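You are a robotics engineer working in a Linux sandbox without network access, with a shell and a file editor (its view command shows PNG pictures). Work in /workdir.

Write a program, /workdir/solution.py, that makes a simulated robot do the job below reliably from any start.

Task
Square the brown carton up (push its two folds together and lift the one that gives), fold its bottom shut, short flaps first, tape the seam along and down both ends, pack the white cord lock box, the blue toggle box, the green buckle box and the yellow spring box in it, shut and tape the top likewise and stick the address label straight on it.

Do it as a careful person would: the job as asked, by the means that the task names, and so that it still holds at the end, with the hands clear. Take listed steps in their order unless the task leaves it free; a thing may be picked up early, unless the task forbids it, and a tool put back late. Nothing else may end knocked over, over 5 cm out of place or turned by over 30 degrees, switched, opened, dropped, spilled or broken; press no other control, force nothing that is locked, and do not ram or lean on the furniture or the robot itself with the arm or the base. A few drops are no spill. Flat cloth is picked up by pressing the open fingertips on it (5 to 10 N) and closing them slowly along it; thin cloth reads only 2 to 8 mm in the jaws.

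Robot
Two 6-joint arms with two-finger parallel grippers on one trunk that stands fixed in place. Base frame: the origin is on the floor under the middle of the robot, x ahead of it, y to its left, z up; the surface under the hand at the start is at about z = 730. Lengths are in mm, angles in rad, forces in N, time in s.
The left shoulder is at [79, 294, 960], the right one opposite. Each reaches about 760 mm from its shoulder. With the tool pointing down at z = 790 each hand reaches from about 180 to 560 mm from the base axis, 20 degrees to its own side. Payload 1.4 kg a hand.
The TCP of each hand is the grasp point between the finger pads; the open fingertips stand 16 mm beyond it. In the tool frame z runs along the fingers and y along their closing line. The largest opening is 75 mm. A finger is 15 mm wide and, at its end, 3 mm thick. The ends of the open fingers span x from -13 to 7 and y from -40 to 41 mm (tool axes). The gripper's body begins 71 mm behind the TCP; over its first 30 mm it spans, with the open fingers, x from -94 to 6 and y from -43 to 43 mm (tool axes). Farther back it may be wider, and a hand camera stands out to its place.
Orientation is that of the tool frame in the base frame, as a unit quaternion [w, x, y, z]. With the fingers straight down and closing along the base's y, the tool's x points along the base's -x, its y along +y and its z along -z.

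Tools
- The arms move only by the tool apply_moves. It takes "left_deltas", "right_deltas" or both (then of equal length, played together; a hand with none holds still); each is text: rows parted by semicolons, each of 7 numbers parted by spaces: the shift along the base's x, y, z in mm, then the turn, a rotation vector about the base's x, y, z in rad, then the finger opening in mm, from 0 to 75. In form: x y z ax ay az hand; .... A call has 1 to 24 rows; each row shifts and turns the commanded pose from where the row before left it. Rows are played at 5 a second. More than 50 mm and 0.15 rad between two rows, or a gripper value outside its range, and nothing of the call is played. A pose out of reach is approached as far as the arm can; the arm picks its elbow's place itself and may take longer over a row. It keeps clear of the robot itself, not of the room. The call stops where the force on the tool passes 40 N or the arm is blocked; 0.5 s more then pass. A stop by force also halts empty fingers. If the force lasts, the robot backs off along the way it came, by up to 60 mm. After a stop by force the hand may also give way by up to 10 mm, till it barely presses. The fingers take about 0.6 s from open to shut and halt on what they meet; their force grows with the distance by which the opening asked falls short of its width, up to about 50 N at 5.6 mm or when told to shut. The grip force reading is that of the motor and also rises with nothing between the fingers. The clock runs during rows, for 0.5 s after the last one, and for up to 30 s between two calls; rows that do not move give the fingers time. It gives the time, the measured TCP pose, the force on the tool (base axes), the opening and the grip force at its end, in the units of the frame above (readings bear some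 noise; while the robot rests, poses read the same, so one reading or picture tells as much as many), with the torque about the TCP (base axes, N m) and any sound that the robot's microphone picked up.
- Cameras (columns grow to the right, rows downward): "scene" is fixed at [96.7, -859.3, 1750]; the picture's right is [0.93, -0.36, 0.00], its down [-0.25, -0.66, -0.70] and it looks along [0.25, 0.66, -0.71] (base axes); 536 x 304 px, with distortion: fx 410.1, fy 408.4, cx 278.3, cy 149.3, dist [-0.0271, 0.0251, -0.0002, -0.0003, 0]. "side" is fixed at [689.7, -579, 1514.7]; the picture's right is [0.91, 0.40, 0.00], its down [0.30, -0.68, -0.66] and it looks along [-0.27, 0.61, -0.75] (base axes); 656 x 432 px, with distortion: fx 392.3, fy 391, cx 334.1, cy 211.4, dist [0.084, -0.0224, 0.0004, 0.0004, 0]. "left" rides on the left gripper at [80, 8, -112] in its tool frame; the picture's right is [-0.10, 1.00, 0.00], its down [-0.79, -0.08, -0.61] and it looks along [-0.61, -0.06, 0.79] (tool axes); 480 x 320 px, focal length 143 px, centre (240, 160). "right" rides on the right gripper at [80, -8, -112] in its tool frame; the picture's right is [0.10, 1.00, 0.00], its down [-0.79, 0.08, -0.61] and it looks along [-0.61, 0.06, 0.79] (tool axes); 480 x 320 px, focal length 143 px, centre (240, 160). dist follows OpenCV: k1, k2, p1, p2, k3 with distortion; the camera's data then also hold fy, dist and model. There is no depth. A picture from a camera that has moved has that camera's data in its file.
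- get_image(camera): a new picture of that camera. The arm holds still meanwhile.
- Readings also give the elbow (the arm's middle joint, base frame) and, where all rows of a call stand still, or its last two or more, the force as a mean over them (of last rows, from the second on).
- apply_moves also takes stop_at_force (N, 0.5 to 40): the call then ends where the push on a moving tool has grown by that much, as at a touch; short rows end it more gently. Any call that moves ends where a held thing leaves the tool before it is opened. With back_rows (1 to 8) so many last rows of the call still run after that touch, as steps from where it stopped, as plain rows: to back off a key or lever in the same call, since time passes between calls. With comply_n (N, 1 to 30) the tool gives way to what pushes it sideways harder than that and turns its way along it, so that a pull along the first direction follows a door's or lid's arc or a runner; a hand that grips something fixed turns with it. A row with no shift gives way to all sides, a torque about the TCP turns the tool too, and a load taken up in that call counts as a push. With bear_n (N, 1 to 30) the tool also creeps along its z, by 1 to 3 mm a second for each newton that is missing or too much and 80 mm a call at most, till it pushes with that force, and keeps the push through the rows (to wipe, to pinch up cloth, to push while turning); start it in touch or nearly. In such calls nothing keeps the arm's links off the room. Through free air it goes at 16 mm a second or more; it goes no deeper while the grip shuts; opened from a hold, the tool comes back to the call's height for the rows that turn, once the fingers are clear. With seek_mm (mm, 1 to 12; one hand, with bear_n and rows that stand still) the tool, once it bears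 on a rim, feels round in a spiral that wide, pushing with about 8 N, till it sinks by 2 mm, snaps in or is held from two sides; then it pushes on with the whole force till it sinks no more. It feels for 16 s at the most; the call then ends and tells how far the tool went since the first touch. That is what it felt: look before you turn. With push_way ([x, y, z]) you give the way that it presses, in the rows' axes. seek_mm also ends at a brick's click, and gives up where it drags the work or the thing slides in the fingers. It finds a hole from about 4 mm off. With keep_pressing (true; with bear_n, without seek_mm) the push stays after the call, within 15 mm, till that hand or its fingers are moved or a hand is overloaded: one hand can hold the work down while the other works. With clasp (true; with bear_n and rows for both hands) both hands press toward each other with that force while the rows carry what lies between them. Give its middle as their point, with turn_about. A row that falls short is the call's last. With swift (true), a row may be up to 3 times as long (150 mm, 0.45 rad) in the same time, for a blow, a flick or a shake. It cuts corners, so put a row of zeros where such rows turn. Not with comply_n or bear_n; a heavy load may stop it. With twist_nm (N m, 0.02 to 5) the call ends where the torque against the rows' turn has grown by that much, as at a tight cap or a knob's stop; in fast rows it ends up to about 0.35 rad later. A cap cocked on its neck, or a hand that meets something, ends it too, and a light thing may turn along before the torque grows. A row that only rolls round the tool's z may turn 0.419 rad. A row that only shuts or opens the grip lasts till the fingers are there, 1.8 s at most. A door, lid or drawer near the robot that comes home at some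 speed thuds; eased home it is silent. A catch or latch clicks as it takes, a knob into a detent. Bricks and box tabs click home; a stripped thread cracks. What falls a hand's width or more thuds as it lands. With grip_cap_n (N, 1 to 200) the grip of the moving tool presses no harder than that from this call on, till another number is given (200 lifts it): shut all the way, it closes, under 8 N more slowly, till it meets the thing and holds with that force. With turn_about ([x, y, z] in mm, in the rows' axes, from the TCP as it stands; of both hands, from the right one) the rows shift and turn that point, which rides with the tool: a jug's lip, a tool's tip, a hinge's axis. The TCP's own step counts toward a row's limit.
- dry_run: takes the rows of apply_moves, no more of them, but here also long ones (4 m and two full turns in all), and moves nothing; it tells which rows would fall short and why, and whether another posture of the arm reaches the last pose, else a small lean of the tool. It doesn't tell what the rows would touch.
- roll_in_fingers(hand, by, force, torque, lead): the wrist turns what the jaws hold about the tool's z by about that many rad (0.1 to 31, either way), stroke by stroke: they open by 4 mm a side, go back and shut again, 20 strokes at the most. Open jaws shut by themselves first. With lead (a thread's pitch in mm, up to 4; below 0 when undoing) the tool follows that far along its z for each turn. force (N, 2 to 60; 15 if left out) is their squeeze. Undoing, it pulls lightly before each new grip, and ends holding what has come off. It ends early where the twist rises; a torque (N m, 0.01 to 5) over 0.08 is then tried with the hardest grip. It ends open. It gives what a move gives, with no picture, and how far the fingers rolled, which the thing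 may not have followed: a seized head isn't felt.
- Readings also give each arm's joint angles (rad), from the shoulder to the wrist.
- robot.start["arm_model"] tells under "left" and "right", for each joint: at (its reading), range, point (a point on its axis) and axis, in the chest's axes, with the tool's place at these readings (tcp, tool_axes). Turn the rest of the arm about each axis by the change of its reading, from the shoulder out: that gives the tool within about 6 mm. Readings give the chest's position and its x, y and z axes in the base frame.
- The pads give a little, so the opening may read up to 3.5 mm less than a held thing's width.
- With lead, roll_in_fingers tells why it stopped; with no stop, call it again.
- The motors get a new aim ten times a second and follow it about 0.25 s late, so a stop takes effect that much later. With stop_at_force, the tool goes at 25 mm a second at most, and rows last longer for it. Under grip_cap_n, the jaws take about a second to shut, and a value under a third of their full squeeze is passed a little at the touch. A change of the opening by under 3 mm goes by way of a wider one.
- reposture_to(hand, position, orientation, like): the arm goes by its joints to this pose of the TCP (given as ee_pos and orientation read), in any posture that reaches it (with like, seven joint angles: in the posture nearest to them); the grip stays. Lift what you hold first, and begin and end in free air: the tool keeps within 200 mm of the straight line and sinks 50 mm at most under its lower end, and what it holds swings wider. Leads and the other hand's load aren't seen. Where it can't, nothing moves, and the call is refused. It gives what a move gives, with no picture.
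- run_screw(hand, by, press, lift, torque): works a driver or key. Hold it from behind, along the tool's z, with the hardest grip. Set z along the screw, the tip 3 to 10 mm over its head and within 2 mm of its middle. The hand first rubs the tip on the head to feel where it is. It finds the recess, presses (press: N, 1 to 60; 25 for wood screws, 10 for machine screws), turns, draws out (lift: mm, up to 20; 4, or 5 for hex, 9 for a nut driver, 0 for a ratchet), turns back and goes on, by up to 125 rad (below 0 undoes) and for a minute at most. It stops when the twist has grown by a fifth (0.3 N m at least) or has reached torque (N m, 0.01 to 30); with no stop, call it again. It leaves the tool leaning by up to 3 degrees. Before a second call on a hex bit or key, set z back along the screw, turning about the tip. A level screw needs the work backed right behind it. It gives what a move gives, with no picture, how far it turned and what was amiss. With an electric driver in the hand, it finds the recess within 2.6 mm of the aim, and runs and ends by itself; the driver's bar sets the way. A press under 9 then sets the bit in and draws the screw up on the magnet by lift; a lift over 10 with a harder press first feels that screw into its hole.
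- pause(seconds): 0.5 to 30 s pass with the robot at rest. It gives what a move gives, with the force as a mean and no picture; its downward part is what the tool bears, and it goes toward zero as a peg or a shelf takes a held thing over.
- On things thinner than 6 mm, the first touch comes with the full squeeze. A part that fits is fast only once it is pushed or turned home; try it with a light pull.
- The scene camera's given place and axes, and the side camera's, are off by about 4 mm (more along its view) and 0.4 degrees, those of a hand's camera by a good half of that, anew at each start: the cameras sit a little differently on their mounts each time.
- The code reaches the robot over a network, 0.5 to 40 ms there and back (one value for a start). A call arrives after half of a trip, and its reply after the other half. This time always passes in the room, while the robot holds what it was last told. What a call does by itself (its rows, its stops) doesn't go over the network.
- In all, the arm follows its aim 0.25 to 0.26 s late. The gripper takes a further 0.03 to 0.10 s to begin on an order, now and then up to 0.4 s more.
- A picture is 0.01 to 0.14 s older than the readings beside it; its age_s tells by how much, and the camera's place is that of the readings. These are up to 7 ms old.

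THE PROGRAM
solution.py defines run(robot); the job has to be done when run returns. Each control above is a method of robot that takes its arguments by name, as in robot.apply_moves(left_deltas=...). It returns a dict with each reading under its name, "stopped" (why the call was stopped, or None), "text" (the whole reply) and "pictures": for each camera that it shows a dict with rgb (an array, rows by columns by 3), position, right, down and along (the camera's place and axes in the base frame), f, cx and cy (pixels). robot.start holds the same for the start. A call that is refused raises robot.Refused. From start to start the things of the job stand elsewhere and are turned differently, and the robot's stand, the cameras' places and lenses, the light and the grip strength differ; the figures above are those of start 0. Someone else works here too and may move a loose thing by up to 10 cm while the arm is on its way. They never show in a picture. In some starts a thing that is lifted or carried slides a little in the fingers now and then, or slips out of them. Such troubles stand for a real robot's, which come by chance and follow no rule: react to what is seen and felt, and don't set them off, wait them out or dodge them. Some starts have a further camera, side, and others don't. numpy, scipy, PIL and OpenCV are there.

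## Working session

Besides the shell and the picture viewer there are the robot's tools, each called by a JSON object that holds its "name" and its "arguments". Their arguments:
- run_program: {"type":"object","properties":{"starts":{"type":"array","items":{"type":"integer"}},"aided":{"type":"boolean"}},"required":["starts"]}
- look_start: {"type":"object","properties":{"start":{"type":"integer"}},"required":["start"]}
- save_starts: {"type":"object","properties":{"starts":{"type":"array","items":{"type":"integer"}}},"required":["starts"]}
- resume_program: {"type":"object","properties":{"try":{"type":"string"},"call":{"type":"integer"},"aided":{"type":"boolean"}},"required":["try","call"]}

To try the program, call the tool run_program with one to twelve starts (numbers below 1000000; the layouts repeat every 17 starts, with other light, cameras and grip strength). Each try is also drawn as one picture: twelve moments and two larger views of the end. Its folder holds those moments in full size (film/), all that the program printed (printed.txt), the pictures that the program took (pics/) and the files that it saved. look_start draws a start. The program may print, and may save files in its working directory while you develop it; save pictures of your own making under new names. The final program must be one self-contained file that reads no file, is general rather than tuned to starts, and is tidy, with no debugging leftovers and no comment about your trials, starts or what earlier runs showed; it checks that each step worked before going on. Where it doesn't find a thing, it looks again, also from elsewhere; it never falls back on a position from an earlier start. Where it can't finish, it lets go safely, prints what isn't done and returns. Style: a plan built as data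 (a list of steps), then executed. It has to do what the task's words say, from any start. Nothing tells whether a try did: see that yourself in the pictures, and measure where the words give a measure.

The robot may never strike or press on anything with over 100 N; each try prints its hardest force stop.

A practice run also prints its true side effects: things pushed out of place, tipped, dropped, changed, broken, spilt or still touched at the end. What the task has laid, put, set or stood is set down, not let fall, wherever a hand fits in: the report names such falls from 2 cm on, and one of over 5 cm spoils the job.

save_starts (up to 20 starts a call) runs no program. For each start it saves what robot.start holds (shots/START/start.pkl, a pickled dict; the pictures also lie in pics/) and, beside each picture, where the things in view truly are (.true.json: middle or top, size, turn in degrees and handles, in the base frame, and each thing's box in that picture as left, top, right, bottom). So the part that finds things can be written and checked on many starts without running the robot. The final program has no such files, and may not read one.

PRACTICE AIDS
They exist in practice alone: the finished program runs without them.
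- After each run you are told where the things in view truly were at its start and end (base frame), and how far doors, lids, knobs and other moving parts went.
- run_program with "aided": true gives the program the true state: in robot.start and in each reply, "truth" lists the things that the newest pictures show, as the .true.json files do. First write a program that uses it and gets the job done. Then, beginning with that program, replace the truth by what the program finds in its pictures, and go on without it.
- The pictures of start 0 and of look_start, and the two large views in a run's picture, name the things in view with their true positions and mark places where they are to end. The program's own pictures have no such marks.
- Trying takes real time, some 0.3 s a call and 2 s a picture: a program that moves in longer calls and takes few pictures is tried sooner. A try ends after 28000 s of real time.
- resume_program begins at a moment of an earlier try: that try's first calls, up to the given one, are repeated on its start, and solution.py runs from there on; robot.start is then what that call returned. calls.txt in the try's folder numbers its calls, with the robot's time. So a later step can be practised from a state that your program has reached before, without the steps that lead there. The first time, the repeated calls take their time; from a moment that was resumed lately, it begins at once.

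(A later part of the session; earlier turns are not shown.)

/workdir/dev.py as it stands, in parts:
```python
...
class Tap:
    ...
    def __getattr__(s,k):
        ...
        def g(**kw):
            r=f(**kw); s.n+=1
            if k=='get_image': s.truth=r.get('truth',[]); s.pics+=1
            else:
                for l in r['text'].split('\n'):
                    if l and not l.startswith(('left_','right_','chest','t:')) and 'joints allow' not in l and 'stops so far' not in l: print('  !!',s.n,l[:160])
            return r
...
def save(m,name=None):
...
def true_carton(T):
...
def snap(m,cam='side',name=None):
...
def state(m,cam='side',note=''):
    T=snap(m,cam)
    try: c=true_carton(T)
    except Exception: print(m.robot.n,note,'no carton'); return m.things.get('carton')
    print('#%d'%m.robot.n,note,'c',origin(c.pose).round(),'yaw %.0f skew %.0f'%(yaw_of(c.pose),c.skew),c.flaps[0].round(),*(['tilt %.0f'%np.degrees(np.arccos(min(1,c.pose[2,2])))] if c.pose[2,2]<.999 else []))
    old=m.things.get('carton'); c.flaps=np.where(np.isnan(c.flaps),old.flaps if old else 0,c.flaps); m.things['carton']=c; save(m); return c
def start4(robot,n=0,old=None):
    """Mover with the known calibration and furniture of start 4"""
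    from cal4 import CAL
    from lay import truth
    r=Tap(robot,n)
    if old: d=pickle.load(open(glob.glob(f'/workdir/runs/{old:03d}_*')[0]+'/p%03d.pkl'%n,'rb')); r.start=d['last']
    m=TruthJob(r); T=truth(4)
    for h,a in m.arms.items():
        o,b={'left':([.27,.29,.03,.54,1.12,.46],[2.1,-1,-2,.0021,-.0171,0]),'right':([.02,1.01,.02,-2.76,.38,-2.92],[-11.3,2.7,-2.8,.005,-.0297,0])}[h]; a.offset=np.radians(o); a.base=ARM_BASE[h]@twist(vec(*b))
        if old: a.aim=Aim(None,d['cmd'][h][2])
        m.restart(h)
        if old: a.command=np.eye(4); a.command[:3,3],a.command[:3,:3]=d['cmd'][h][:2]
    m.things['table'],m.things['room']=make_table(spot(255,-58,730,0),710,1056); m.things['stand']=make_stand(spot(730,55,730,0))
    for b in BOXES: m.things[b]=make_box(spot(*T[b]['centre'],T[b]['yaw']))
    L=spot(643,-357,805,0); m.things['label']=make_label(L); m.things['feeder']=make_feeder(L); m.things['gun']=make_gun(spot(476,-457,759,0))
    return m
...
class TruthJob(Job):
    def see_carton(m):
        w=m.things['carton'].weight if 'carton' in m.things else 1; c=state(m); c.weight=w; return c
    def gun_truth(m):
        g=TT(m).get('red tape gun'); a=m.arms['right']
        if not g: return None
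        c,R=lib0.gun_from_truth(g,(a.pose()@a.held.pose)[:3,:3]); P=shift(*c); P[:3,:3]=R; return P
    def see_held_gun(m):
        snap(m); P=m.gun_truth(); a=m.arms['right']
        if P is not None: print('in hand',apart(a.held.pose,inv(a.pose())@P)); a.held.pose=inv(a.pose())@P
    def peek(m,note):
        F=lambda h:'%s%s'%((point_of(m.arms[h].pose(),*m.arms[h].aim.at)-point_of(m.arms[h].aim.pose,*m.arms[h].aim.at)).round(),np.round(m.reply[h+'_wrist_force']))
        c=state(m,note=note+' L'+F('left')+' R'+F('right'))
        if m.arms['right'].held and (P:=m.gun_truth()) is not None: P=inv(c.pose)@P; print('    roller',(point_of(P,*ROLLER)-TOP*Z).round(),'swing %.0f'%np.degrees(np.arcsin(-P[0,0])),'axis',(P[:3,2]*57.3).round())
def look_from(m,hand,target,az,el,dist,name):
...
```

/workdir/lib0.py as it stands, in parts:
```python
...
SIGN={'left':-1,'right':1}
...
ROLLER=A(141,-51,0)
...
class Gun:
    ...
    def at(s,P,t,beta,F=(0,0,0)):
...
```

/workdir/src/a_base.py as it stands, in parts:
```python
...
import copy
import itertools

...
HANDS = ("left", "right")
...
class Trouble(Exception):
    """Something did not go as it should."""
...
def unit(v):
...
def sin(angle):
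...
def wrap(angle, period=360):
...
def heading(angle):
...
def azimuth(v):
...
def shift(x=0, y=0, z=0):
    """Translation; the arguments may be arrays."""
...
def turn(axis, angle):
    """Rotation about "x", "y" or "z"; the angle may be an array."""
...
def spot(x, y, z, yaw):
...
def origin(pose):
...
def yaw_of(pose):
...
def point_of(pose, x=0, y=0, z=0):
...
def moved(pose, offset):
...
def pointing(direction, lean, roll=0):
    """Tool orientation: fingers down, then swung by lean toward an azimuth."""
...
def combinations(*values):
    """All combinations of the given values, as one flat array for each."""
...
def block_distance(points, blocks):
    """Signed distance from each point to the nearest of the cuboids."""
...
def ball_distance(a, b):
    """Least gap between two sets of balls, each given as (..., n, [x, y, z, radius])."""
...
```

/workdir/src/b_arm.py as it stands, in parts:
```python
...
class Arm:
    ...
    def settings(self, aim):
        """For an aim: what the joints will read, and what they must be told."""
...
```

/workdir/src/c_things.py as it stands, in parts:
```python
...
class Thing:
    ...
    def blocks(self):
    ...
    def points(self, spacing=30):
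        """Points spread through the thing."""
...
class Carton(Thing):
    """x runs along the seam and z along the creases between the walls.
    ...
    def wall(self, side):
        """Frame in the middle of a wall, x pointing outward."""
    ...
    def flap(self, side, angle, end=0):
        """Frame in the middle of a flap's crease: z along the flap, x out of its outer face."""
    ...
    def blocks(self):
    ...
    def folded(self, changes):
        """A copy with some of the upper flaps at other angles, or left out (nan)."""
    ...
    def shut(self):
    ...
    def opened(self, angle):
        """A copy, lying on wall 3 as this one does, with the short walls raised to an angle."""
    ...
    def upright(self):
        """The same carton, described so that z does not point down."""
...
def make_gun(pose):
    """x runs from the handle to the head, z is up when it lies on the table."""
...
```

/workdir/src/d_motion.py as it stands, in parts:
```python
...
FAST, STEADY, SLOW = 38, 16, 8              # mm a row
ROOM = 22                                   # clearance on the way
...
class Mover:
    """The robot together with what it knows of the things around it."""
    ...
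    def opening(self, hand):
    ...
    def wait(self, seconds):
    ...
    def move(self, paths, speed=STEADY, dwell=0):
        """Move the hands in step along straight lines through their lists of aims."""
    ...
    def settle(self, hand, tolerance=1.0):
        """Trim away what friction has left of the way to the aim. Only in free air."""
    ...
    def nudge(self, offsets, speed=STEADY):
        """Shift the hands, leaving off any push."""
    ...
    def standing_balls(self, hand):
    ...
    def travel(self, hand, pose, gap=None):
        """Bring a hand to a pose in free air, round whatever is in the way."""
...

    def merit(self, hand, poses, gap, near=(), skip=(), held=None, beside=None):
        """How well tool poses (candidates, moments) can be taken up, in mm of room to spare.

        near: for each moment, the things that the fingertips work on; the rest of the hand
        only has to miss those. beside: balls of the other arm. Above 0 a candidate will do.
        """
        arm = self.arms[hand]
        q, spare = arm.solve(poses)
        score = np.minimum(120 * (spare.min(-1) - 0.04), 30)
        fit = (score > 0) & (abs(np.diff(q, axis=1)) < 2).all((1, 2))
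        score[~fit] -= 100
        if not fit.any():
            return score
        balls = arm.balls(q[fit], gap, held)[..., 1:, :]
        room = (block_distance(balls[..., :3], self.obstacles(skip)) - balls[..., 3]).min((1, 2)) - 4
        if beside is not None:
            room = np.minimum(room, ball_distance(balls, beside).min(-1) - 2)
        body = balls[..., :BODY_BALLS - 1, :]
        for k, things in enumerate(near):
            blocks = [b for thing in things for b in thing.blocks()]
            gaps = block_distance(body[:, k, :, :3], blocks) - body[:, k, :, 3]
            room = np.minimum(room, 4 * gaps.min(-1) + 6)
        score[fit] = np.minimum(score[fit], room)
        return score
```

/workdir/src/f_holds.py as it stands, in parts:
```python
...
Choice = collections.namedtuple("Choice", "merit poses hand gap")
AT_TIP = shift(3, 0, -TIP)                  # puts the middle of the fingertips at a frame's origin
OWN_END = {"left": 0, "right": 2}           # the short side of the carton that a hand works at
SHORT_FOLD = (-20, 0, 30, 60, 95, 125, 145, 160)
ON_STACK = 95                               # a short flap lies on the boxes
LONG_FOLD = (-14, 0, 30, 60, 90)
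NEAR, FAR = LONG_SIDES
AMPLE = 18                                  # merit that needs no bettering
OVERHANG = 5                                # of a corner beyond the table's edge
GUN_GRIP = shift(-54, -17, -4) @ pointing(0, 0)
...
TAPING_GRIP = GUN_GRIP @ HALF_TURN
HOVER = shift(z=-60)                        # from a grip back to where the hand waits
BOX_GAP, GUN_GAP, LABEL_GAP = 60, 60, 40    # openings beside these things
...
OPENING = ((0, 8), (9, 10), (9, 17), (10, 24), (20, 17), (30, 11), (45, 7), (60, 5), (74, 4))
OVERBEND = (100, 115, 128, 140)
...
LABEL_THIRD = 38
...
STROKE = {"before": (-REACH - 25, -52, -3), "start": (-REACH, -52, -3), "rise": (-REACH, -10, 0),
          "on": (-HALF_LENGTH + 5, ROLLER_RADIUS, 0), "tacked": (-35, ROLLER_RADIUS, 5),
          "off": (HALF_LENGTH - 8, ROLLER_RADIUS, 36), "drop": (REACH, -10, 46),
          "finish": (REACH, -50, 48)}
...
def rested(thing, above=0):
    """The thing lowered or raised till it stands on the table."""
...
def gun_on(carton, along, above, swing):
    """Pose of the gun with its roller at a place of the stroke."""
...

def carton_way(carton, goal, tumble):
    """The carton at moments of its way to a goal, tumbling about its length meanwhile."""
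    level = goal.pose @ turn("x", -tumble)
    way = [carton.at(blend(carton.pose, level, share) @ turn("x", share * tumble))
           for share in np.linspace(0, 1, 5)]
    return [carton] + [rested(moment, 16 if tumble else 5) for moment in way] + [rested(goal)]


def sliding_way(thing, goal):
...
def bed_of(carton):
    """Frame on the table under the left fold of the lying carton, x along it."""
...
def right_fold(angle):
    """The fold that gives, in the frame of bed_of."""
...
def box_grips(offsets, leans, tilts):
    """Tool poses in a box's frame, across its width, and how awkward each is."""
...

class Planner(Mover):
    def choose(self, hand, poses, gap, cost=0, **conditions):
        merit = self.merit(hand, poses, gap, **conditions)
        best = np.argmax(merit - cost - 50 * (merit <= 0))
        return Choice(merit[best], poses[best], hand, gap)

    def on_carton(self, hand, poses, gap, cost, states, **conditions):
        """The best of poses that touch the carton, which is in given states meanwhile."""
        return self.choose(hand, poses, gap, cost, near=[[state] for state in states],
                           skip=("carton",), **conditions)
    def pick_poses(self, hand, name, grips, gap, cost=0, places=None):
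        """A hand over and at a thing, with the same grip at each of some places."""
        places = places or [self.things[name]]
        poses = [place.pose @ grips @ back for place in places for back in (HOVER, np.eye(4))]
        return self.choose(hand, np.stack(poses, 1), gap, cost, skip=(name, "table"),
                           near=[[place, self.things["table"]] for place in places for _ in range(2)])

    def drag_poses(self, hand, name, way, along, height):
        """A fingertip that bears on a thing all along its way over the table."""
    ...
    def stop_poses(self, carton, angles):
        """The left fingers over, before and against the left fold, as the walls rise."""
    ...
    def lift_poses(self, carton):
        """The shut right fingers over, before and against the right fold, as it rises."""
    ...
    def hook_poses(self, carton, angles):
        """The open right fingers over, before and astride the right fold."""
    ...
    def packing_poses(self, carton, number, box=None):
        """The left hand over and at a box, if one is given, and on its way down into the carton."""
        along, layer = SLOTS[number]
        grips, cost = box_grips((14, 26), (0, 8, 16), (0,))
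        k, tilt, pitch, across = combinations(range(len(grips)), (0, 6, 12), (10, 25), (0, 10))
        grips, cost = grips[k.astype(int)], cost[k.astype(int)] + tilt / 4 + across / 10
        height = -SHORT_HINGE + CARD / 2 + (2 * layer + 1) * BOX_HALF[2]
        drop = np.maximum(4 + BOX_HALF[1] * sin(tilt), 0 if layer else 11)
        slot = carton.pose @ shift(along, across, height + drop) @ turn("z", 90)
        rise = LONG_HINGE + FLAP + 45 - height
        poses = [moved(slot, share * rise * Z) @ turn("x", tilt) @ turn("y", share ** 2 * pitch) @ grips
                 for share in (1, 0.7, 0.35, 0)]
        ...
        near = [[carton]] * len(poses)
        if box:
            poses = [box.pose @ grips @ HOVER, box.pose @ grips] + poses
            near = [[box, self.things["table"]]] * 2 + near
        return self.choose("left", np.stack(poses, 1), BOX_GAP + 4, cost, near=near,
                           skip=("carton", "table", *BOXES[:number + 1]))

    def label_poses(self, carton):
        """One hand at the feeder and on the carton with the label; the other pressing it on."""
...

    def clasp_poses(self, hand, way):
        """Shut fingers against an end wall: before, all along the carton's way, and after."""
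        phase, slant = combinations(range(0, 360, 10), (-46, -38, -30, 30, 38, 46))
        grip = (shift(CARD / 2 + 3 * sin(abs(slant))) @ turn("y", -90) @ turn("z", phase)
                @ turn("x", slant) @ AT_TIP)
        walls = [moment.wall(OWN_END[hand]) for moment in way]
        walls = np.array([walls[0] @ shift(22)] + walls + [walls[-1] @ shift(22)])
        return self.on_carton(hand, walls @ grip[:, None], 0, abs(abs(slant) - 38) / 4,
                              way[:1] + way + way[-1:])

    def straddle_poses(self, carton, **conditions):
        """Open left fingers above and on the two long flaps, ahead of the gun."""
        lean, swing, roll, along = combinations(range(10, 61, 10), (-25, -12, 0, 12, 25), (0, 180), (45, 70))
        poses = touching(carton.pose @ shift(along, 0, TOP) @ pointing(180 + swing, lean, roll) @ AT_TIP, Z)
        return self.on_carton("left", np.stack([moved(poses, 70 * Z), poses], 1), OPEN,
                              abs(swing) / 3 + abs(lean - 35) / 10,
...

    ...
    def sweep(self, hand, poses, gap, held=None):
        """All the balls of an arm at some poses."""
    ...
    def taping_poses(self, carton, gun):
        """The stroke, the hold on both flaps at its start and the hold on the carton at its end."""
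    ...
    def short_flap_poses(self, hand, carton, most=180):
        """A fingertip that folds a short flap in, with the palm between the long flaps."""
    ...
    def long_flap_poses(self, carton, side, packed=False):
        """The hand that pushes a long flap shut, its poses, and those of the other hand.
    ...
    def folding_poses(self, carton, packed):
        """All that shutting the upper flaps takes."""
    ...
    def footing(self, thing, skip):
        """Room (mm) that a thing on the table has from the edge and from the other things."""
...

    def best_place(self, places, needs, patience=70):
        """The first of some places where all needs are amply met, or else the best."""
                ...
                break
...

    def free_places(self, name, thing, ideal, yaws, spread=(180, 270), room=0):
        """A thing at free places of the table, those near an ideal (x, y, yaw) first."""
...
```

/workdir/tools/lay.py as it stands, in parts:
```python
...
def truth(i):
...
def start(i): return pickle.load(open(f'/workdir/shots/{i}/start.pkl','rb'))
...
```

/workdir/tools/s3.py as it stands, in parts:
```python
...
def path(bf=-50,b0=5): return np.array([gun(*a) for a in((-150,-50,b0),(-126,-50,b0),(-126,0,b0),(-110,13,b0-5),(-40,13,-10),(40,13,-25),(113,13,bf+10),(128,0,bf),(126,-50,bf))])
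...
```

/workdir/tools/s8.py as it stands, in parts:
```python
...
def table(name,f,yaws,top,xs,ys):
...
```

```bash
cd /workdir && python - <<'E'
p='src/d_motion.py'; s=open(p).read()
s=s.replace("held=None, beside=None):","held=None, beside=None, margin=0):")
s=s.replace('''            room = np.minimum(room, 4 * gaps.min(-1) + 6)''','''            room = np.minimum(room, np.interp(gaps.min(-1) - margin, (-12, -2, 6), (-80, 19, 30)))''')
s=s.replace("only has to miss those. beside:","only has to miss those, by the margin. beside:")
open(p,'w').write(s)
p='src/f_holds.py'; s=open(p).read()
s=s.replace('''BOX_GAP + 4, cost, near=near,''','''BOX_GAP + 4, cost, near=near, margin=3,''')
s=s.replace('''near = [[box, self.things["table"]]] * 2 + near''','''near = [[self.things["table"]]] * 2 + near''')
s=s.replace('''near=[[place, self.things["table"]] for place in places for _ in range(2)])''','''near=[[self.things["table"]]] * len(poses), margin=6)''')
open(p,'w').write(s)
E
cat > src/g_steps.py <<'E'


# ---------------------------------------------------------------------------
# The steps of the job
# ---------------------------------------------------------------------------

CREASE_TIME = 14                            # seconds that a fold is held to make it stay
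SHORT_PUSH, LONG_PUSH = 4.5, 7
LOOSE = (*BOXES, "gun")


class Job(Planner):
    def park(self, hand):
        """Take a hand out of the way, to its own side."""
        x, y, z, lean = combinations((280, 340), (260, 320, 380), (960, 1020), (20, 40))
        poses = shift(x, -SIGN[hand] * y, z) @ pointing(0, lean)
        arm = self.arms[hand]
        choice = self.choose(hand, poses[:, None], OPEN, abs(y - 350) / 20, held=arm.held)
        self.travel(hand, choice.poses[0])

    def reach(self, *choices):
        """Bring hands to the first poses of their choices, one after the other."""
        def hindered(choice):
            return ball_distance(self.sweep(choice.hand, choice.poses[0], choice.gap),
                                 self.standing_balls(OTHER[choice.hand])) < ROOM

        if min(choice.merit for choice in choices) <= -6:
            raise Trouble("no room for the hands")
        choices = sorted(choices, key=hindered)
        first = choices[0]
        if hindered(first) or len(choices) == 1 and ball_distance(
                self.sweep(first.hand, first.poses, first.gap), self.standing_balls(OTHER[first.hand])) < 3 * ROOM:
            self.park(OTHER[first.hand])
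        for choice in choices:
            self.travel(choice.hand, choice.poses[0], None if self.arms[choice.hand].held else choice.gap)

    # -- Loose things --------------------------------------------------------

    def pick(self, name, choice, width):
        """Take a thing from the table, with the first two poses of a choice."""
        hand, gap, arm = choice.hand, choice.gap, self.arms[choice.hand]
        grip = inv(self.things[name].pose) @ choice.poses[1]
        self.reach(choice)
        thing = self.confirm(name)
        self.move({hand: [Aim(thing.pose @ grip @ shift(z=-40), gap)]}, 10, dwell=1)
        self.settle(hand)
        self.move({hand: [Aim(thing.pose @ grip, gap)]}, 10, dwell=1)
        self.grip(hand, 0)
        if abs(self.opening(hand) - width) > 6:
            raise Trouble(f"the fingers missed the {name}")
        arm.held = self.things.pop(name).at(inv(grip))
        self.nudge({hand: 45 * Z - 25 * arm.aim.pose[:3, 2]}, 10)

    def put(self, name, hand, pose, gap):
        """Set down what a hand holds."""
        arm = self.arms[hand]
        tool = pose @ inv(arm.held.pose)
        self.travel(hand, moved(tool, 45 * Z - 15 * tool[:3, 2]))
        self.move({hand: [Aim(moved(tool, 20 * Z)), Aim(tool)]}, SLOW, dwell=1)
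        self.things[name], arm.held = arm.held.at(pose), None
        self.move({hand: [Aim(tool)]}, dwell=2)
        self.grip(hand, gap)
        self.move({hand: [Aim(tool @ HOVER, gap)]})

    def relocate(self, name, places, avoid=None):
        """Move a box or the gun to one of some places, clear of some balls."""
        hand, gap, width = ("right", GUN_GAP, 22) if name == "gun" else ("left", OPEN, 50)
        grips, cost = gun_grips() if name == "gun" else box_grips((0,), range(-20, 51, 10), (-18, -9, 0, 9, 18))

        def needs(place):
            yield self.pick_poses(hand, name, grips, gap, cost, [self.things[name], place])

        if self.pick_poses(hand, name, grips, gap).merit < 3:
            self.pull_nearer(name, hand)
        if avoid is not None:
            places = (place for place in places
                      if (block_distance(avoid[:, :3], place.blocks()) - avoid[:, 3]).min() > ROOM + 8)
        goal = self.best_place(places, needs, 25)
        if goal is None:
            raise Trouble(f"no place for the {name}")
        self.pick(name, next(needs(goal)), width)
        self.put(name, hand, goal.pose, gap)
        self.see(name)

    def handy_places(self, name):
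        """Free places where a box can be gripped for packing, or the gun for taping."""
        if name == "gun":
            hand, grips, ideal, yaws = "right", TAPING_GRIP[None], (390, -480, 75), range(-105, 106, 15)
        else:
            hand, grips, ideal, yaws = "left", box_grips((20,), (8,), (0,))[0], (360, 400, 0), (-30, 0, 30)
        for place in self.free_places(name, self.things[name], ideal, yaws, (240, 405), 14):
            if self.pick_poses(hand, name, grips, OPEN, places=[place]).merit > 8:
                yield place

    def make_room(self, choices, way):
        """Clear loose things from where the hands and the carton are going to be."""
        balls = np.vstack([self.sweep(choice.hand, choice.poses, choice.gap) for choice in choices]
                          + [np.pad(moment.points(), ((0, 0), (0, 1))) for moment in way])
        for name in sorted(self.loose, key=lambda name: norm(origin(self.things[name].pose))):
            if (block_distance(balls[:, :3], self.things[name].blocks()) - balls[:, 3]).min() < 14:
                self.relocate(name, self.handy_places(name), balls)

    # -- Moving the carton ---------------------------------------------------

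    def place_carton(self, needs, ideal, yaws, tumbles=(0,)):
        """Bring the carton to a place that meets some needs, and clear that place."""
        carton = self.see("carton")
        flat = carton.skew < -45

        def way_to(place):
            tumble = 90 * round(np.degrees(np.arctan2(*place.pose[2, 1:3]) - np.arctan2(*carton.pose[2, 1:3])) / 90)
            return sliding_way(carton, place) if flat else carton_way(carton, place, wrap(tumble))

        def holds(way):
            for hand in HANDS:
                yield (self.drag_poses(hand, "carton", way, -SIGN[hand] * 130, 9) if flat
                       else self.clasp_poses(hand, way))

        def all_needs(place):
            yield from needs(place.upright())
            way = way_to(place)
            if min(self.footing(moment, ("carton",)) for moment in way[2:-1]) > -12:
                yield from holds(way)
            else:
                yield Choice(-100, None, None, None)

        self.ignored = LOOSE
        try:
            stay = tumbles == (0,) and self.footing(carton, ("carton",)) > -8 \
                and all(choice.merit > AMPLE / 2 for choice in needs(carton))
            places = itertools.chain(*zip(*(self.free_places("carton", carton.at(carton.pose @ turn("x", tumble)),
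                                                             ideal, yaws) for tumble in tumbles))) if 0 else \
                (place for group in zip(*(self.free_places("carton", carton.at(carton.pose @ turn("x", tumble)), ideal, yaws)
                                          for tumble in tumbles)) for place in group)
            goal = carton if stay else self.best_place(places, all_needs)
            if goal is None:
                raise Trouble("no place to work on the carton")
            choices = list(needs(goal) if stay else all_needs(goal))
        finally:
            self.ignored = ()
        way = [] if stay else way_to(goal)
        self.make_room(choices, way[1:])
        if way:
            (self.drag if flat else self.clasp)("carton", way, list(holds(way)))

    def drag(self, name, way, choices):
        """Slide a thing over the table under the fingertips."""
        self.reach(*choices)
        self.confirm(name)
        self.move({c.hand: [Aim(c.poses[1])] + [Aim(pose, 0, -8 * Z) for pose in c.poses[1:-1]]
                   + [Aim(c.poses[-2]), Aim(c.poses[-1])] for c in choices}, SLOW)
        self.things[name] = way[-1]

    def pull_nearer(self, name, hand):
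        """Slide a box that lies too far off to be gripped toward the arm."""
        thing = self.things[name]
        home = azimuth(origin(ARM_BASE[hand]) - origin(thing.pose))
        ways = [sliding_way(thing, thing.at(moved(thing.pose, 90 * heading(home + aside))))
                for aside in (0, 20, -20, 40, -40)]
        way = max(ways, key=lambda way: min(10, *(self.footing(moment, (name,)) for moment in way[1:])))
        self.drag(name, way, [self.drag_poses(hand, name, way, 0, 2 * BOX_HALF[2])])
        self.see(name)

    def clasp(self, name, way, choices):
        """Carry the carton between the two hands."""
        self.reach(*choices)
        carton = self.confirm(name)
        poses = {choice.hand: choice.poses for choice in choices}
        squeeze = 5 + 1.3 * carton.weight
        paths = {}
        for hand in HANDS:
            bearing = [0] + [carton.weight / 2] * (len(way) - 2) + [0]
            paths[hand] = [Aim(pose, 0, lift * Z - squeeze * moment.wall(OWN_END[hand])[:3, 0])
                           for pose, moment, lift in zip(poses[hand][1:], way, bearing)]
        self.move({hand: [Aim(poses[hand][1])] + paths[hand][:2] for hand in HANDS}, SLOW)
        self.move({hand: paths[hand][2:-1] for hand in HANDS}, 12)
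        self.things["carton"] = way[-1].upright()
        self.move({hand: [paths[hand][-1], Aim(poses[hand][-2]), Aim(poses[hand][-1])] for hand in HANDS}, SLOW)

    # -- Squaring up ---------------------------------------------------------

    def diagonal(self, carton, angle):
        """The direction from the right fold to the left one."""
        return bed_of(carton)[:3, :3] @ unit(-origin(right_fold(angle)))

    def open_carton(self):
        """Push the two folds together and lift the right one."""
        carton = self.see("carton")
        angles = [angle for angle, _ in OPENING]
        self.reach(self.stop_poses(carton, angles), self.lift_poses(carton))
        carton = self.confirm("carton")
        left, right = self.stop_poses(carton, angles).poses, self.lift_poses(carton).poses
        pushes = [push * self.diagonal(carton, angle) for angle, push in OPENING]
        self.move({"left": [Aim(left[0]), Aim(left[1])], "right": [Aim(right[0]), Aim(right[1])]}, SLOW)
        paths = {"left": [Aim(pose, 0, -push * vec(1, 1, 0) - 4 * Z) for pose, push in zip(left[2:], pushes)],
                 "right": [Aim(pose, 0, push + (3 if angle else -4) * Z)
                           for pose, push, angle in zip(right[2:], pushes, angles)]}
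        for k in range(len(OPENING)):
            self.move({hand: paths[hand][k:k + 1] for hand in HANDS}, SLOW)
            self.peek("opening")
        self.wait(6)
        self.move({"left": [Aim(left[-1], 0, -2 * Z)], "right": [Aim(pose) for pose in right[:-5:-1]]}, SLOW)
        self.things["carton"] = carton.opened(25)
        along = carton.pose[:3, 0]
        self.nudge({"left": 15 * along + 10 * Z, "right": -25 * along}, SLOW)
        self.nudge({"left": 15 * along + 35 * Z, "right": 50 * Z})

    def overbend_carton(self):
        """Take the risen fold well past square, so that it springs back to square."""
        carton = self.see("carton")
        angles = np.linspace(carton.skew + 90, OVERBEND[0], 6)
        stop, hook = self.stop_poses(carton, angles), self.hook_poses(carton, angles)
        self.reach(stop, hook)
        left, right, along = stop.poses, hook.poses, carton.pose[:3, 0]
        self.move({"left": [Aim(left[1])] + [Aim(pose, 0, -3 * along - 3 * Z) for pose in left[2:]],
                   "right": [Aim(right[1], OPEN)] + [Aim(pose, OPEN, 2 * along) for pose in right[2:len(left)]]}, SLOW)
        self.peek("hooked")
        bearing = [Aim(pose, OPEN, -4 * Z, vec(0, OPEN / 2, TIP)) for pose in right[len(left):]]
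        self.move({"right": bearing[:1]}, SLOW)
        self.nudge({"left": 20 * along + 10 * Z}, SLOW)
        self.nudge({"left": 110 * along + 45 * Z})
        self.peek("left off")
        self.move({"right": bearing[1:]}, SLOW)
        self.wait(3)
        self.peek("over")
        self.move({"right": [Aim(aim.pose, OPEN) for aim in bearing[-2::-1]]}, SLOW)
        self.nudge({"right": 60 * Z})
        self.things["carton"] = carton.opened(90)

    # -- Folding -------------------------------------------------------------

    def fold_short_flaps(self, packed):
        carton = self.see("carton")
        most = {"left": 180, "right": ON_STACK if packed else 180}
        choices = [self.short_flap_poses(hand, carton, most[hand]) for hand in HANDS]
        paths = {}
        for choice in choices:
            angles = np.minimum(SHORT_FOLD, most[choice.hand])
            pushes = np.where(angles < SHORT_FOLD, 8, np.where(angles > 0, SHORT_PUSH, 1))
            paths[choice.hand] = [Aim(pose, 0, -push * carton.flap(OWN_END[choice.hand], angle)[:3, 0])
                                  for pose, angle, push in zip(choice.poses, angles, pushes)][1:]
        self.reach(*choices)
        self.move(paths, 10)
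        self.wait(CREASE_TIME)
        self.peek("short held")
        self.move({choice.hand: [Aim(pose) for pose in choice.poses[-2:1:-1]] for choice in choices}, 10)
        self.things["carton"] = carton.folded({0: 92, 2: 58 if packed else 92})

    def fold_long_flap(self, side, packed):
        carton = self.see("carton")
        hand, push, hold = self.long_flap_poses(carton, side, packed)
        self.reach(push, hold)
        helper, push, hold = OTHER[hand], push.poses, hold.poses
        down = -18 * Z if packed else np.zeros(3)
        forces = [-LONG_PUSH * carton.flap(side, angle)[:3, 0] for angle in LONG_FOLD[1:]]
        self.move({helper: [Aim(hold[1]), Aim(hold[1], 0, down)]}, SLOW)
        self.move({hand: [Aim(push[1])] + [Aim(pose, 0, force) for pose, force in zip(push[1:], forces)],
                   helper: [Aim(hold[1], 0, down - 0.85 * force * vec(1, 1, 0)) for force in [0 * Z] + forces]}, SLOW)
        self.move({hand: [Aim(push[-1], 0, 1.4 * forces[-1])]}, SLOW)
        self.wait(CREASE_TIME)
        self.peek("long held")
        self.move({helper: [Aim(hold[1]), Aim(hold[0])]}, SLOW)
        self.move({hand: [Aim(push[-1]), Aim(push[-2]), Aim(push[-3])]}, SLOW)
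        self.things["carton"] = carton.folded({0: 90, 2: 90, side: 53})

    # -- Taping --------------------------------------------------------------

    def take_gun(self):
        self.see("gun")
        if self.pick_poses("right", "gun", TAPING_GRIP[None], GUN_GAP).merit < 4:
            self.relocate("gun", self.handy_places("gun"))
        self.gun_rest = self.things["gun"].pose
        self.pick("gun", self.pick_poses("right", "gun", TAPING_GRIP[None], GUN_GAP), 22)

    def tape(self):
        right = self.arms["right"]
        carton = self.see("carton")
        stroke, straddle, pin = self.taping_poses(carton, right.held)
        self.reach(stroke, straddle)
        straddle, pin = straddle.poses, pin.poses

        def roll(place, push=(0, 0), off=(0, 0, 0)):
            return Aim(gun_on(carton, *np.add(STROKE[place], off)) @ inv(right.held.pose), 0,
                       push[0] * carton.pose[:3, 0] + push[1] * Z, point_of(right.held.pose, *ROLLER))

        self.move({"left": [Aim(moved(straddle[1], 30 * Z), OPEN), Aim(moved(straddle[1], 15 * Z), OPEN, -10 * Z),
                            Aim(straddle[1], OPEN, -24 * Z)]}, SLOW, dwell=2)
        self.things["carton"] = carton.shut()
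        carton = self.see("carton")
        self.see_held("right")
        self.move({"right": [roll("before")]}, SLOW, dwell=1)
        self.settle("right")
        self.move({"right": [roll("start"), roll("start", (5, 0)), roll("rise", (4, 1)),
                             roll("rise", (0, 1), (-1, 0, 0)), roll("rise", (0, 1), (-3, 14, 0)),
                             roll("on", (0, 0), (-14, 3, 0)), roll("on", (0, 0), (0, 2, 0)), roll("on", (0, -5)),
                             roll("tacked", (1, -6))]}, 6)
        self.peek("tacked")
        self.move({"left": [Aim(straddle[1], OPEN), Aim(straddle[0], OPEN)]}, SLOW)
        self.travel("left", pin[0], 0)
        self.move({"left": [Aim(pin[1]), Aim(pin[1], 0, -20 * Z)]}, SLOW)
        for aims in ([roll("off", (1, -5)), roll("off", (1, 0), (0, 1, 0)), roll("off", (1, 0), (16, 3, 0)),
                      roll("drop", (0, 0), (3, 16, 0)), roll("drop", (0, 0), (2, 0, 0)), roll("drop", (-4, 0))],
                     [roll("finish", (-4, -1))], [roll("finish", (-4, 0), (0, 0, -14))],
                     [roll("finish", (0, 0), (0, 0, -14)), roll("finish", (0, 0), (22, 15, -10))]):
            self.move({"right": aims}, 6)
            self.peek("stroke")
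        self.move({"left": [Aim(pin[1]), Aim(pin[0])]}, SLOW)
        self.park("left")
        self.put("gun", "right", self.gun_rest, GUN_GAP)

    # -- Packing -------------------------------------------------------------

    def pack(self, name):
        number, carton = BOXES.index(name), self.see("carton")
        best = self.packing_poses(carton, number).merit
        if self.packing_poses(carton, number, self.see(name)).merit < min(best - 3, 10):
            self.relocate(name, self.handy_places(name))
        choice = self.packing_poses(carton, number, self.things[name])
        self.pick(name, choice._replace(gap=OPEN - 5), 50)
        way = choice.poses[2:]
        self.travel("left", way[0])
        self.move({"left": [Aim(pose) for pose in way[1:]]}, 10, dwell=1)
        self.peek("in")
        self.arms["left"].held = None
        self.grip("left", BOX_GAP)
        self.loose.remove(name)
        self.things["carton"].weight += 0.8
        self.move({"left": [Aim(pose, BOX_GAP) for pose in way[-2::-1]]})

    # -- The label -----------------------------------------------------------

    def stick_label(self):
        carton = self.see("carton")
        self.see("label")
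        hold, press = self.label_poses(carton)
        hand, helper, arm = hold.hand, press.hand, self.arms[hold.hand]
        grip = inv(self.things["label"].pose) @ hold.poses[1]
        self.reach(hold._replace(gap=LABEL_GAP))
        self.move({hand: [Aim(hold.poses[1], LABEL_GAP)]}, SLOW, dwell=1)
        self.settle(hand)
        self.grip(hand, 0)
        arm.held = self.things.pop("label").at(inv(grip))
        self.move({hand: [Aim(hold.poses[2])]}, 5)
        self.travel(hand, hold.poses[3])
        self.move({hand: [Aim(hold.poses[4]), Aim(hold.poses[4], 0, -1.5 * Z)]}, 6)
        along = (hold.poses[4] @ inv(grip))[:3, 0]

        def dab(place):
            pose = moved(press.poses[1], (place - 5) * along)
            return [Aim(moved(pose, 25 * Z)), Aim(pose), Aim(pose, 0, -11 * Z)]

        self.travel(helper, moved(press.poses[0], LABEL_THIRD * along), 0)
        self.move({helper: dab(LABEL_THIRD)}, SLOW, dwell=3)
        self.move({helper: dab(LABEL_THIRD)[::-1] + dab(5)}, SLOW, dwell=3)
        arm.held = None
        self.move({hand: [Aim(moved(hold.poses[4], 6 * Z), 12)]}, dwell=3)
        self.move({hand: [Aim(hold.poses[5], 12)]}, 4)
        self.nudge({hand: 20 * Z - 50 * along})
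        self.move({helper: dab(5)[::-1] + dab(-LABEL_THIRD)}, SLOW, dwell=3)
        self.move({helper: dab(-LABEL_THIRD)[::-1]}, SLOW)
E
python - <<'E'
p='/workdir/src/g_steps.py'; s=open(p).read()
a=s.index("            places = itertools.chain(*zip"); b=s.index("            goal = carton if stay")
s=s[:a]+'''            places = itertools.chain.from_iterable(zip(*(
                self.free_places("carton", carton.at(carton.pose @ turn("x", tumble)), ideal, yaws)
                for tumble in tumbles)))
'''+s[b:]
open(p,'w').write(s)
p='/workdir/src/f_holds.py'; s=open(p).read()
s=s.replace('''class Planner(Mover):
''','''def gun_grips():
    """Tool poses in the gun's frame, across its handle, and how awkward each is."""
    end, lean = combinations((0, 180), (-10, 0, 10, 20))
    return GUN_GRIP @ turn("y", -lean) @ turn("z", end), abs(lean) / 3


class Planner(Mover):
''')
open(p,'w').write(s)
p='/workdir/dev.py'; s=open(p).read()
a=s.index("    def see_carton(m):"); b=s.index("    def gun_truth")
s=s[:a]+'''    def see(m,name):
        if name=='carton': return state(m)
        t=snap(m).get({'gun':'red tape gun','label':'address label'}.get(name,name)); o=m.things[name]
        if t and name!='label': o.pose=spot(*t['centre'],yaw_of(o.pose)+wrap(t['yaw']-yaw_of(o.pose),180))
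        print('#%d'%m.robot.n,name,origin(o.pose).round(),round(yaw_of(o.pose)),t and t.get('tilt')); save(m); return o
    confirm=see
'''+s[b:]
s=s.replace("def see_held_gun(m):","def see_held(m,hand):").replace("m.things['carton']=c; save(m)","c.weight=old.weight if old else 1; m.things['carton']=c; save(m)")
s=s.replace("m=TruthJob(r); T=truth(4)","m=TruthJob(r); T=truth(4); m.loose=list(LOOSE)")
s=s.replace("if c.pose[2,2]<.999 else","if .05<c.pose[2,2]<.999 else").replace("if m.arms['right'].held and (P","if m.arms['right'].held and m.arms['right'].held.weight>3 and (P")
s=s.replace("and 'stops so far' not in l:","and 'stops so far' not in l and l.strip('rip, ')!='heard:':")
open(p,'w').write(s)
E
cat > solution.py <<'E'
import sys; sys.path.insert(0,'/workdir')
from dev import *
def steps(m):
    g=make_gun(inv(TAPING_GRIP)); F=lambda p:(lambda c:m.folding_poses(c,p)); T=lambda c:m.taping_poses(c,g)
    def PK(c):
        for k in (0,1,2): yield m.packing_poses(c,k)
        yield from m.folding_poses(c,True)
    return [lambda:m.place_carton(m.squaring_poses,(420,-90,90),range(60,121,10)),m.open_carton,m.overbend_carton,
      lambda:m.place_carton(F(False),(410,-50,100),range(70,131,15),(90,)),
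      lambda:m.fold_short_flaps(False),lambda:m.fold_long_flap(FAR,False),lambda:m.fold_long_flap(NEAR,False),
      lambda:m.place_carton(T,(440,-25,140),range(116,157,8)),m.take_gun,m.tape,
      lambda:m.place_carton(lambda c:(),(420,-20,90),range(70,131,10),(90,-90)),
      lambda:m.place_carton(PK,(410,60,90),range(75,121,15),(-90 if m.things['carton'].pose[2,1]<0 else 90,)),
      *[lambda b=b:m.pack(b) for b in BOXES],
      lambda:m.fold_short_flaps(True),lambda:m.fold_long_flap(FAR,True),lambda:m.fold_long_flap(NEAR,False),
      lambda:m.place_carton(T,(500,50,140),range(116,157,8)),m.take_gun,m.tape,
      lambda:m.place_carton(m.label_poses,(450,0,90),range(60,121,10)),m.stick_label,
      lambda:m.relocate('gun',[make_gun(spot(476,-457,759,0))]),lambda:[m.park(h) for h in HANDS]]
def run(robot):
    m=start4(robot); t0=time.time()
    for k,f in enumerate(steps(m)):
        save(m); print('== step',k,'call',m.robot.n,'%.0fs'%(time.time()-t0)); f()
E
cat > tools/fake.py <<'E'
"""dry test of solution.py's logic with an ideal robot"""
import sys,runpy; sys.path[:0]=['/workdir','/workdir/tools']
import dev; from dev import *
from lay import start,truth
def send(m,commands):
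    for h,rows in commands.items():
        a=m.arms[h]; a.command=rows[-1][0]; a.reading=a.settings(a.aim)[0]; g=rows[-1][1]
        m.reply[h+'_finger_gap']=g or (50 if h=='left' else 22)*(not m.reply[h+'_finger_gap']<15)
    m.robot.n+=1; m.rows=getattr(m,'rows',0)+len(rows)+2.5
Mover.send=send; Mover.anchor=lambda m,h:0; Mover.wait=lambda m,s:0; TruthJob.peek=lambda m,n:0; TruthJob.see_held=lambda m,h:0
def see(m,n):
    if n not in m.things: m.things[n]=true_carton(truth(4)); m.things[n].flaps[:]=0
    t=m.things[n]; s='%s %s %d'%(n,origin(t.pose).round(),yaw_of(t.pose))
    if s!=getattr(m,'last',0): print('  ',s,'t=%.0f'%(getattr(m,'rows',0)/5))
    m.last=s; return t
TruthJob.see=TruthJob.confirm=see; dev.save=lambda *a:0
class R: start=start(4); Refused=Exception
runpy.run_path('solution.py')['run'](R)
E
python tools/fake.py 2>&1 | tail -70
```

```text
== step 0 call 0 0s
   carton [448. -52. 736.] 89 t=0
Traceback (most recent call last):
  File "/workdir/tools/fake.py", line 18, in <module>
    runpy.run_path('solution.py')['run'](R)
    ~~~~~~~~~~~~~~~~~~~~~~~~~~~~~~~~~~~~^^^
  File "solution.py", line 22, in run
    save(m); print('== step',k,'call',m.robot.n,'%.0fs'%(time.time()-t0)); f()
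                                                                           ~^^
  File "solution.py", line 8, in <lambda>
    return [lambda:m.place_carton(m.squaring_poses,(420,-90,90),range(60,121,10)),m.open_carton,m.overbend_carton,
                   ~~~~~~~~~~~~~~^^^^^^^^^^^^^^^^^^^^^^^^^^^^^^^^^^^^^^^^^^^^^^^^
  File "/workdir/src/g_steps.py", line 141, in place_carton
    self.make_room(choices, way[1:])
    ~~~~~~~~~~~~~~^^^^^^^^^^^^^^^^^^
  File "/workdir/src/g_steps.py", line 101, in make_room
    self.relocate(name, self.handy_places(name), balls)
    ~~~~~~~~~~~~~^^^^^^^^^^^^^^^^^^^^^^^^^^^^^^^^^^^^^^
  File "/workdir/src/g_steps.py", line 80, in relocate
    raise Trouble(f"no place for the {name}")
core.Trouble: no place for the yellow spring box
```

```bash
cd /workdir && python - <<'E'
p='/workdir/src/g_steps.py'; s=open(p).read()
a=s.index("        self.ignored = LOOSE\n"); b=s.index("        if way:\n")
s=s[:a]+'''        def search(least):
            if tumbles == (0,) and self.footing(carton, ("carton",)) > -8 \\
                    and all(choice.merit > AMPLE / 2 for choice in needs(carton)):
                return [], list(needs(carton))
            places = zip(*(self.free_places("carton", carton.at(carton.pose @ turn("x", tumble)), ideal, yaws)
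                           for tumble in tumbles))
            goal = self.best_place(itertools.chain.from_iterable(places), all_needs, least)
            return goal and (way_to(goal), list(all_needs(goal)))

        found = search(AMPLE / 2)
        if not found:
            self.ignored = LOOSE
            found = search(0)
            self.ignored = ()
            if not found:
                raise Trouble("no place to work on the carton")
            self.make_room(*found)
        way = found[0]
'''+s[b:]
s=s.replace("def make_room(self, choices, way):","def make_room(self, way, choices):").replace("for moment in way])\n        for name","for moment in way[1:]])\n        for name")
s=s.replace("self.relocate(name, self.handy_places(name), balls)","self.relocate(name, self.spare_places(name), balls)")
s=s.replace("goal = self.best_place(places, needs, 25)","goal = self.best_place(places, needs)")
a=s.index("    def handy_places"); b=s.index("    def make_room")
s=s[:a]+'''    def spare_places(self, name):
        """Free places for a box or the gun, off to the side."""
        ideal, yaws = ((390, -480, 75), range(-105, 106, 15)) if name == "gun" else ((360, 400, 0), (-40, 0, 40))
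        return self.free_places(name, self.things[name], ideal, yaws, (300, 540), 10)

    def handy_places(self, name):
        """Free places where a box can be gripped for packing, or the gun for taping."""
        hand, grips = ("right", TAPING_GRIP[None]) if name == "gun" else ("left", box_grips((26,), (0,), (0,))[0])
        return (place for place in self.spare_places(name)
                if self.pick_poses(hand, name, grips, OPEN, places=[place]).merit > 8)

'''+s[b:]
open(p,'w').write(s)
p='/workdir/src/f_holds.py'; s=open(p).read()
a=s.index("    def best_place"); b=s.index("    def free_places")
s=s[:a]+'''    def best_place(self, places, needs, least=0):
        """The first of some places where all needs are amply met, or else the best."""
        best, most = None, least
        for count, place in enumerate(itertools.islice(places, 60 if least else 500)):
            merit = np.inf
            for choice in needs(place):
                merit = min(merit, choice.merit)
                if merit <= most:
                    break
            if merit > most:
                best, most = place, merit
            if best and most > AMPLE * (1 - count / 70):
                break
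        return best

'''+s[b:]
open(p,'w').write(s)
E
python tools/fake.py 2>&1 | tail -70
```

```text
== step 0 call 0 0s
   carton [448. -52. 736.] 89 t=0
== step 1 call 3 0s
   carton [420. -90. 736.] 90 t=12
== step 2 call 18 0s
   carton [420. -83. 765.] 90 t=38
== step 3 call 27 1s
   carton [420. -15. 809.] 90 t=63
== step 4 call 32 6s
   carton [380. -50. 852.] 85 t=83
== step 5 call 36 6s
== step 6 call 43 7s
== step 7 call 50 7s
== step 8 call 55 9s
   gun [ 476. -457.  759.] 0 t=154
   gun [ 360. -480.  759.] 75 t=177
== step 9 call 76 9s
   carton [410. -25. 852.] 131 t=194
== step 10 call 98 10s
Traceback (most recent call last):
  File "/workdir/tools/fake.py", line 18, in <module>
    runpy.run_path('solution.py')['run'](R)
    ~~~~~~~~~~~~~~~~~~~~~~~~~~~~~~~~~~~~^^^
  File "solution.py", line 22, in run
    save(m); print('== step',k,'call',m.robot.n,'%.0fs'%(time.time()-t0)); f()
                                                                           ~^^
  File "solution.py", line 12, in <lambda>
    lambda:m.place_carton(lambda c:(),(420,-20,90),range(70,131,10),(90,-90)),
           ~~~~~~~~~~~~~~^^^^^^^^^^^^^^^^^^^^^^^^^^^^^^^^^^^^^^^^^^^^^^^^^^^^
  File "/workdir/src/g_steps.py", line 143, in place_carton
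    raise Trouble("no place to work on the carton")
core.Trouble: no place to work on the carton
```

```bash
cd /workdir && cat > tools/t1.py <<'E'
from s8 import *
import s8
ys=range(125,-251,-75)
def mk(k,t):
    def f(x,y,a,top):
        c=Carton(spot(x,y,0,a)@turn('x',k),0); c.flaps[0]=90; return rested(c)
    s8.cart=f
    return lambda c:[m.clasp_poses(h,carton_way(c,rested(c.at(c.pose@turn('x',t))),t)) for h in HANDS]
for k,t in((0,90),(0,-90),(90,90),(-90,-90)):
  for a in (70,90,110): table('from %d by %d yaw %d'%(k,t,a),mk(k,t),(a,),1,(500,440,380),ys)
E
time python tools/t1.py
```

```text
from 0 by 90 yaw 70 top y= [125, 50, -25, -100, -175, -250]
500     ./30     ./30     ./30     ./30     ./25      ./8
440     ./30     ./26     ./22     ./26     ./22      ./8
380     ./-3     ./-6    3/-20    5/-20    ./-14    2/-10
from 0 by 90 yaw 90 top y= [125, 50, -25, -100, -175, -250]
500     ./16     1/14     11/4     16/.     11/.      6/.
440    10/26    13/24    24/23    24/11     28/.     20/.
380    12/30    24/30    30/25    30/19    30/10     30/.
from 0 by 90 yaw 110 top y= [125, 50, -25, -100, -175, -250]
500     16/.     30/.     30/.     30/.     30/.     30/.
440     10/.     20/.     26/.     30/.     30/.     30/.
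380    -19/2    -20/8    -11/1     -3/.      1/.      2/.
from 0 by -90 yaw 70 top y= [125, 50, -25, -100, -175, -250]
500     ./30     ./30     ./30     ./17     ./-2      ./.
440     ./30     ./30     ./26     ./24      ./3      ./.
380     ./-6     ./-8    ./-13  -23/-13    ./-14    ./-20
from 0 by -90 yaw 90 top y= [125, 50, -25, -100, -175, -250]
500     ./-7    ./-23  -23/-23     -7/.    -23/.      ./.
440     ./11     -2/9      9/1     10/.     11/.      9/.
380     0/30     2/27    16/11    30/-2     27/.     28/.
from 0 by -90 yaw 110 top y= [125, 50, -25, -100, -175, -250]
500     10/.     28/.     30/.     30/.     30/.     25/.
440      5/.     28/.     30/.     30/.     30/.     30/.
380  -12/-23    -13/.    -13/.     -6/.      9/.     12/.
from 90 by 90 yaw 70 top y= [125, 50, -25, -100, -175, -250]
500     ./25     ./25     ./21     ./25      ./1    ./-23
440     ./10     ./10     ./10     ./10     ./16     ./-2
380    ./-15  -17/-17    ./-17  -23/-19    ./-12    ./-10
from 90 by 90 yaw 90 top y= [125, 50, -25, -100, -175, -250]
500     ./-7    ./-23  -23/-23     -7/.    -20/.      ./.
440   -23/10     2/11     10/1     11/2      8/.      8/.
380     0/21    17/16    16/17     19/7     25/2     17/.
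from 90 by 90 yaw 110 top y= [125, 50, -25, -100, -175, -250]
500     20/.     21/.     25/.     25/.     25/.     17/.
440     10/.     10/.     10/.     10/.     15/.     21/.
380  -12/-23  -17/-23    -17/.    -15/.    -12/.    -12/.
from -90 by -90 yaw 70 top y= [125, 50, -25, -100, -175, -250]
500     ./20     ./20     ./16      ./4      ./.      ./.
440     ./26     ./26     ./22     ./12     ./-9      ./.
380     ./-8    ./-10     ./-8     ./-8    ./-12     ./-9
from -90 by -90 yaw 90 top y= [125, 50, -25, -100, -175, -250]
500      ./.      ./.      ./.      ./.      ./.      ./.
440     ./-2     ./-6    -13/.     -2/.     -2/.     -2/.
380     ./17    -5/10     7/-2     17/.   14/-27     14/.
from -90 by -90 yaw 110 top y= [125, 50, -25, -100, -175, -250]
500     -2/.     14/.     20/.     20/.     20/.     20/.
440      9/.     20/.     26/.     26/.     26/.     26/.
380     -8/.     -8/.    -10/.     -9/.     -8/.     -8/.
real	0m7.815s
user	0m7.455s
sys	0m0.266s
```

```bash
cd /workdir && python - <<'E'
p='/workdir/src/f_holds.py'; s=open(p).read()
a=s.index("    def clasp_poses"); b=s.index("    def straddle_poses")
s=s[:a]+'''    def clasp_poses(self, hand, way):
        """Shut fingers against an end wall: before, all along the carton's way, and after.

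        Of a tumble the hands leave the last part to the table, as the carton is set down.
        """
        phase, slant = combinations(range(0, 360, 10), (-54, -46, -38, -28, 28, 38, 46, 54))
        grip = (shift(CARD / 2 + 3 * sin(abs(slant))) @ turn("y", -90) @ turn("z", phase)
                @ turn("x", slant) @ AT_TIP)
        lag = SIGN[hand] * LAG * tumble_between(way[0], way[-1]) * np.r_[0, np.linspace(0, 1, len(way) - 2), 1]
        walls = np.array([moment.wall(OWN_END[hand]) for moment in way]) @ turn("x", lag)
        walls = np.array([walls[0] @ shift(22), *walls, walls[-1] @ shift(22)])
        return self.on_carton(hand, walls @ grip[:, None], 0, abs(abs(slant) - 38) / 4,
                              way[:1] + way + way[-1:])

'''+s[b:]
s=s.replace('''def carton_way(carton, goal, tumble):
    """The carton at moments of its way to a goal, tumbling about its length meanwhile."""
''','''def tumble_between(carton, goal):
    """The quarter turn about its length, if any, that takes a carton to a goal."""
    return wrap(90 * round(azimuth(carton.pose[2, 1:3]) / 90 - azimuth(goal.pose[2, 1:3]) / 90))


def carton_way(carton, goal):
    """The carton at moments of its way to a goal."""
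    tumble = tumble_between(carton, goal)
''').replace("OVERHANG = 5 ","LAG = 0.25\nOVERHANG = 5 ")
open(p,'w').write(s)
p='/workdir/src/g_steps.py'; s=open(p).read()
a=s.index("        def way_to(place):"); b=s.index("        def holds(way)")
s=s[:a].rstrip()+"\n        way_to = functools.partial(sliding_way if flat else carton_way, carton)\n\n"+s[b:]
open(p,'w').write(s)
E
sed -i 's/^import itertools/import functools\nimport itertools/' src/a_base.py
cat > tools/t1.py <<'E'
from s8 import *
import s8,core
ys=range(200,-251,-75)
def mk(k,t):
    def f(x,y,a,top):
        c=Carton(spot(x,y,0,a)@turn('x',k),0); c.flaps[0]=90; return rested(c)
    s8.cart=f
    return lambda c:[m.clasp_poses(h,carton_way(c,rested(c.at(c.pose@turn('x',t))))) for h in HANDS]
for core.LAG in (0,.25):
  for k,t in((0,90),(90,90)):
    for a in (80,90,100)[core.LAG==0:2+(core.LAG>0)]: table('lag %.2f from %d by %d yaw %d'%(core.LAG,k,t,a),mk(k,t),(a,),1,(530,480,430,380),ys)
E
time python tools/t1.py
```

```text
lag 0.00 from 0 by 90 yaw 90 top y= [200, 125, 50, -25, -100, -175, -250]
530      ./5      ./5      ./.      ./.      3/.      6/.     -3/.
480     ./19     2/17    11/12     9/13     16/6     17/.     11/.
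430   -15/30    13/30    18/28    25/27     30/5     30/4     29/.
380   -17/30    12/30    22/30    30/23    30/19    30/10     30/6
lag 0.00 from 90 by 90 yaw 90 top y= [200, 125, 50, -25, -100, -175, -250]
530      ./.      ./.      ./.      ./.      ./.      ./.      ./.
480     ./-8      ./1   -23/-2    -2/-8      0/.      0/.     -8/.
430      ./7     6/16     0/17     16/4     17/2   11/-20      6/.
380   -25/20     0/21    17/18    16/17     19/7     25/5   17/-15
lag 0.25 from 0 by 90 yaw 80 top y= [200, 125, 50, -25, -100, -175, -250]
530   -16/29     1/30     6/30     6/30     6/30     5/22    -3/22
480   -28/30    23/30    24/30    22/30    22/30    18/30     6/29
430     ./30    30/30    29/30    30/30    30/30    30/30    22/30
380     ./22    27/25    30/18    30/18    30/21    30/13    30/10
lag 0.25 from 0 by 90 yaw 90 top y= [200, 125, 50, -25, -100, -175, -250]
530   -15/19    18/22    22/21    21/22    22/23    19/15      6/0
480   -15/30    30/30    30/30    30/30    30/30    30/25    22/22
430   -17/30    30/30    30/30    30/30    30/30    30/29    30/23
380   -23/30    27/30    30/30    30/30    30/30    30/27    30/21
lag 0.25 from 0 by 90 yaw 100 top y= [200, 125, 50, -25, -100, -175, -250]
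530    -14/0     30/6     30/6     30/5     30/.     30/.     27/.
480   -20/14    30/22    30/22    30/21    30/22    30/14     30/.
430   -23/29    30/30    30/30    30/30    30/28    30/23     30/5
380   -29/30    10/30    20/30    18/30    25/30    21/26    23/14
lag 0.25 from 90 by 90 yaw 80 top y= [200, 125, 50, -25, -100, -175, -250]
530     ./20     ./23   -15/25   -15/25     ./17      ./7      ./5
480   -28/30     4/30     7/30     7/30     2/27    -8/30   -23/11
430     ./30    13/30    19/30    17/30    17/30     9/30     4/30
380     ./17    30/13    29/13    30/16    30/22    25/20    17/10
lag 0.25 from 90 by 90 yaw 90 top y= [200, 125, 50, -25, -100, -175, -250]
530   -15/-8      4/2      7/7      7/7      3/7   -2/-15    -20/.
480   -15/12    11/17    17/22    23/21    17/14     17/7      7/5
430   -17/25    30/30    29/30    30/30    30/30    30/30     23/7
380   -25/30    30/30    30/30    30/30    30/30    30/25    30/23
lag 0.25 from 90 by 90 yaw 100 top y= [200, 125, 50, -25, -100, -175, -250]
530    -18/.     11/.   23/-15   25/-15   23/-15     23/.      9/.
480  -20/-15     30/2     30/7     30/7     30/7   30/-15     23/.
430    -23/7    30/16    30/17    30/18    30/16     30/7     30/3
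380   -29/24    13/28    19/30    11/29    13/30    13/24     22/7
real	0m10.495s
user	0m9.960s
sys	0m0.347s
```

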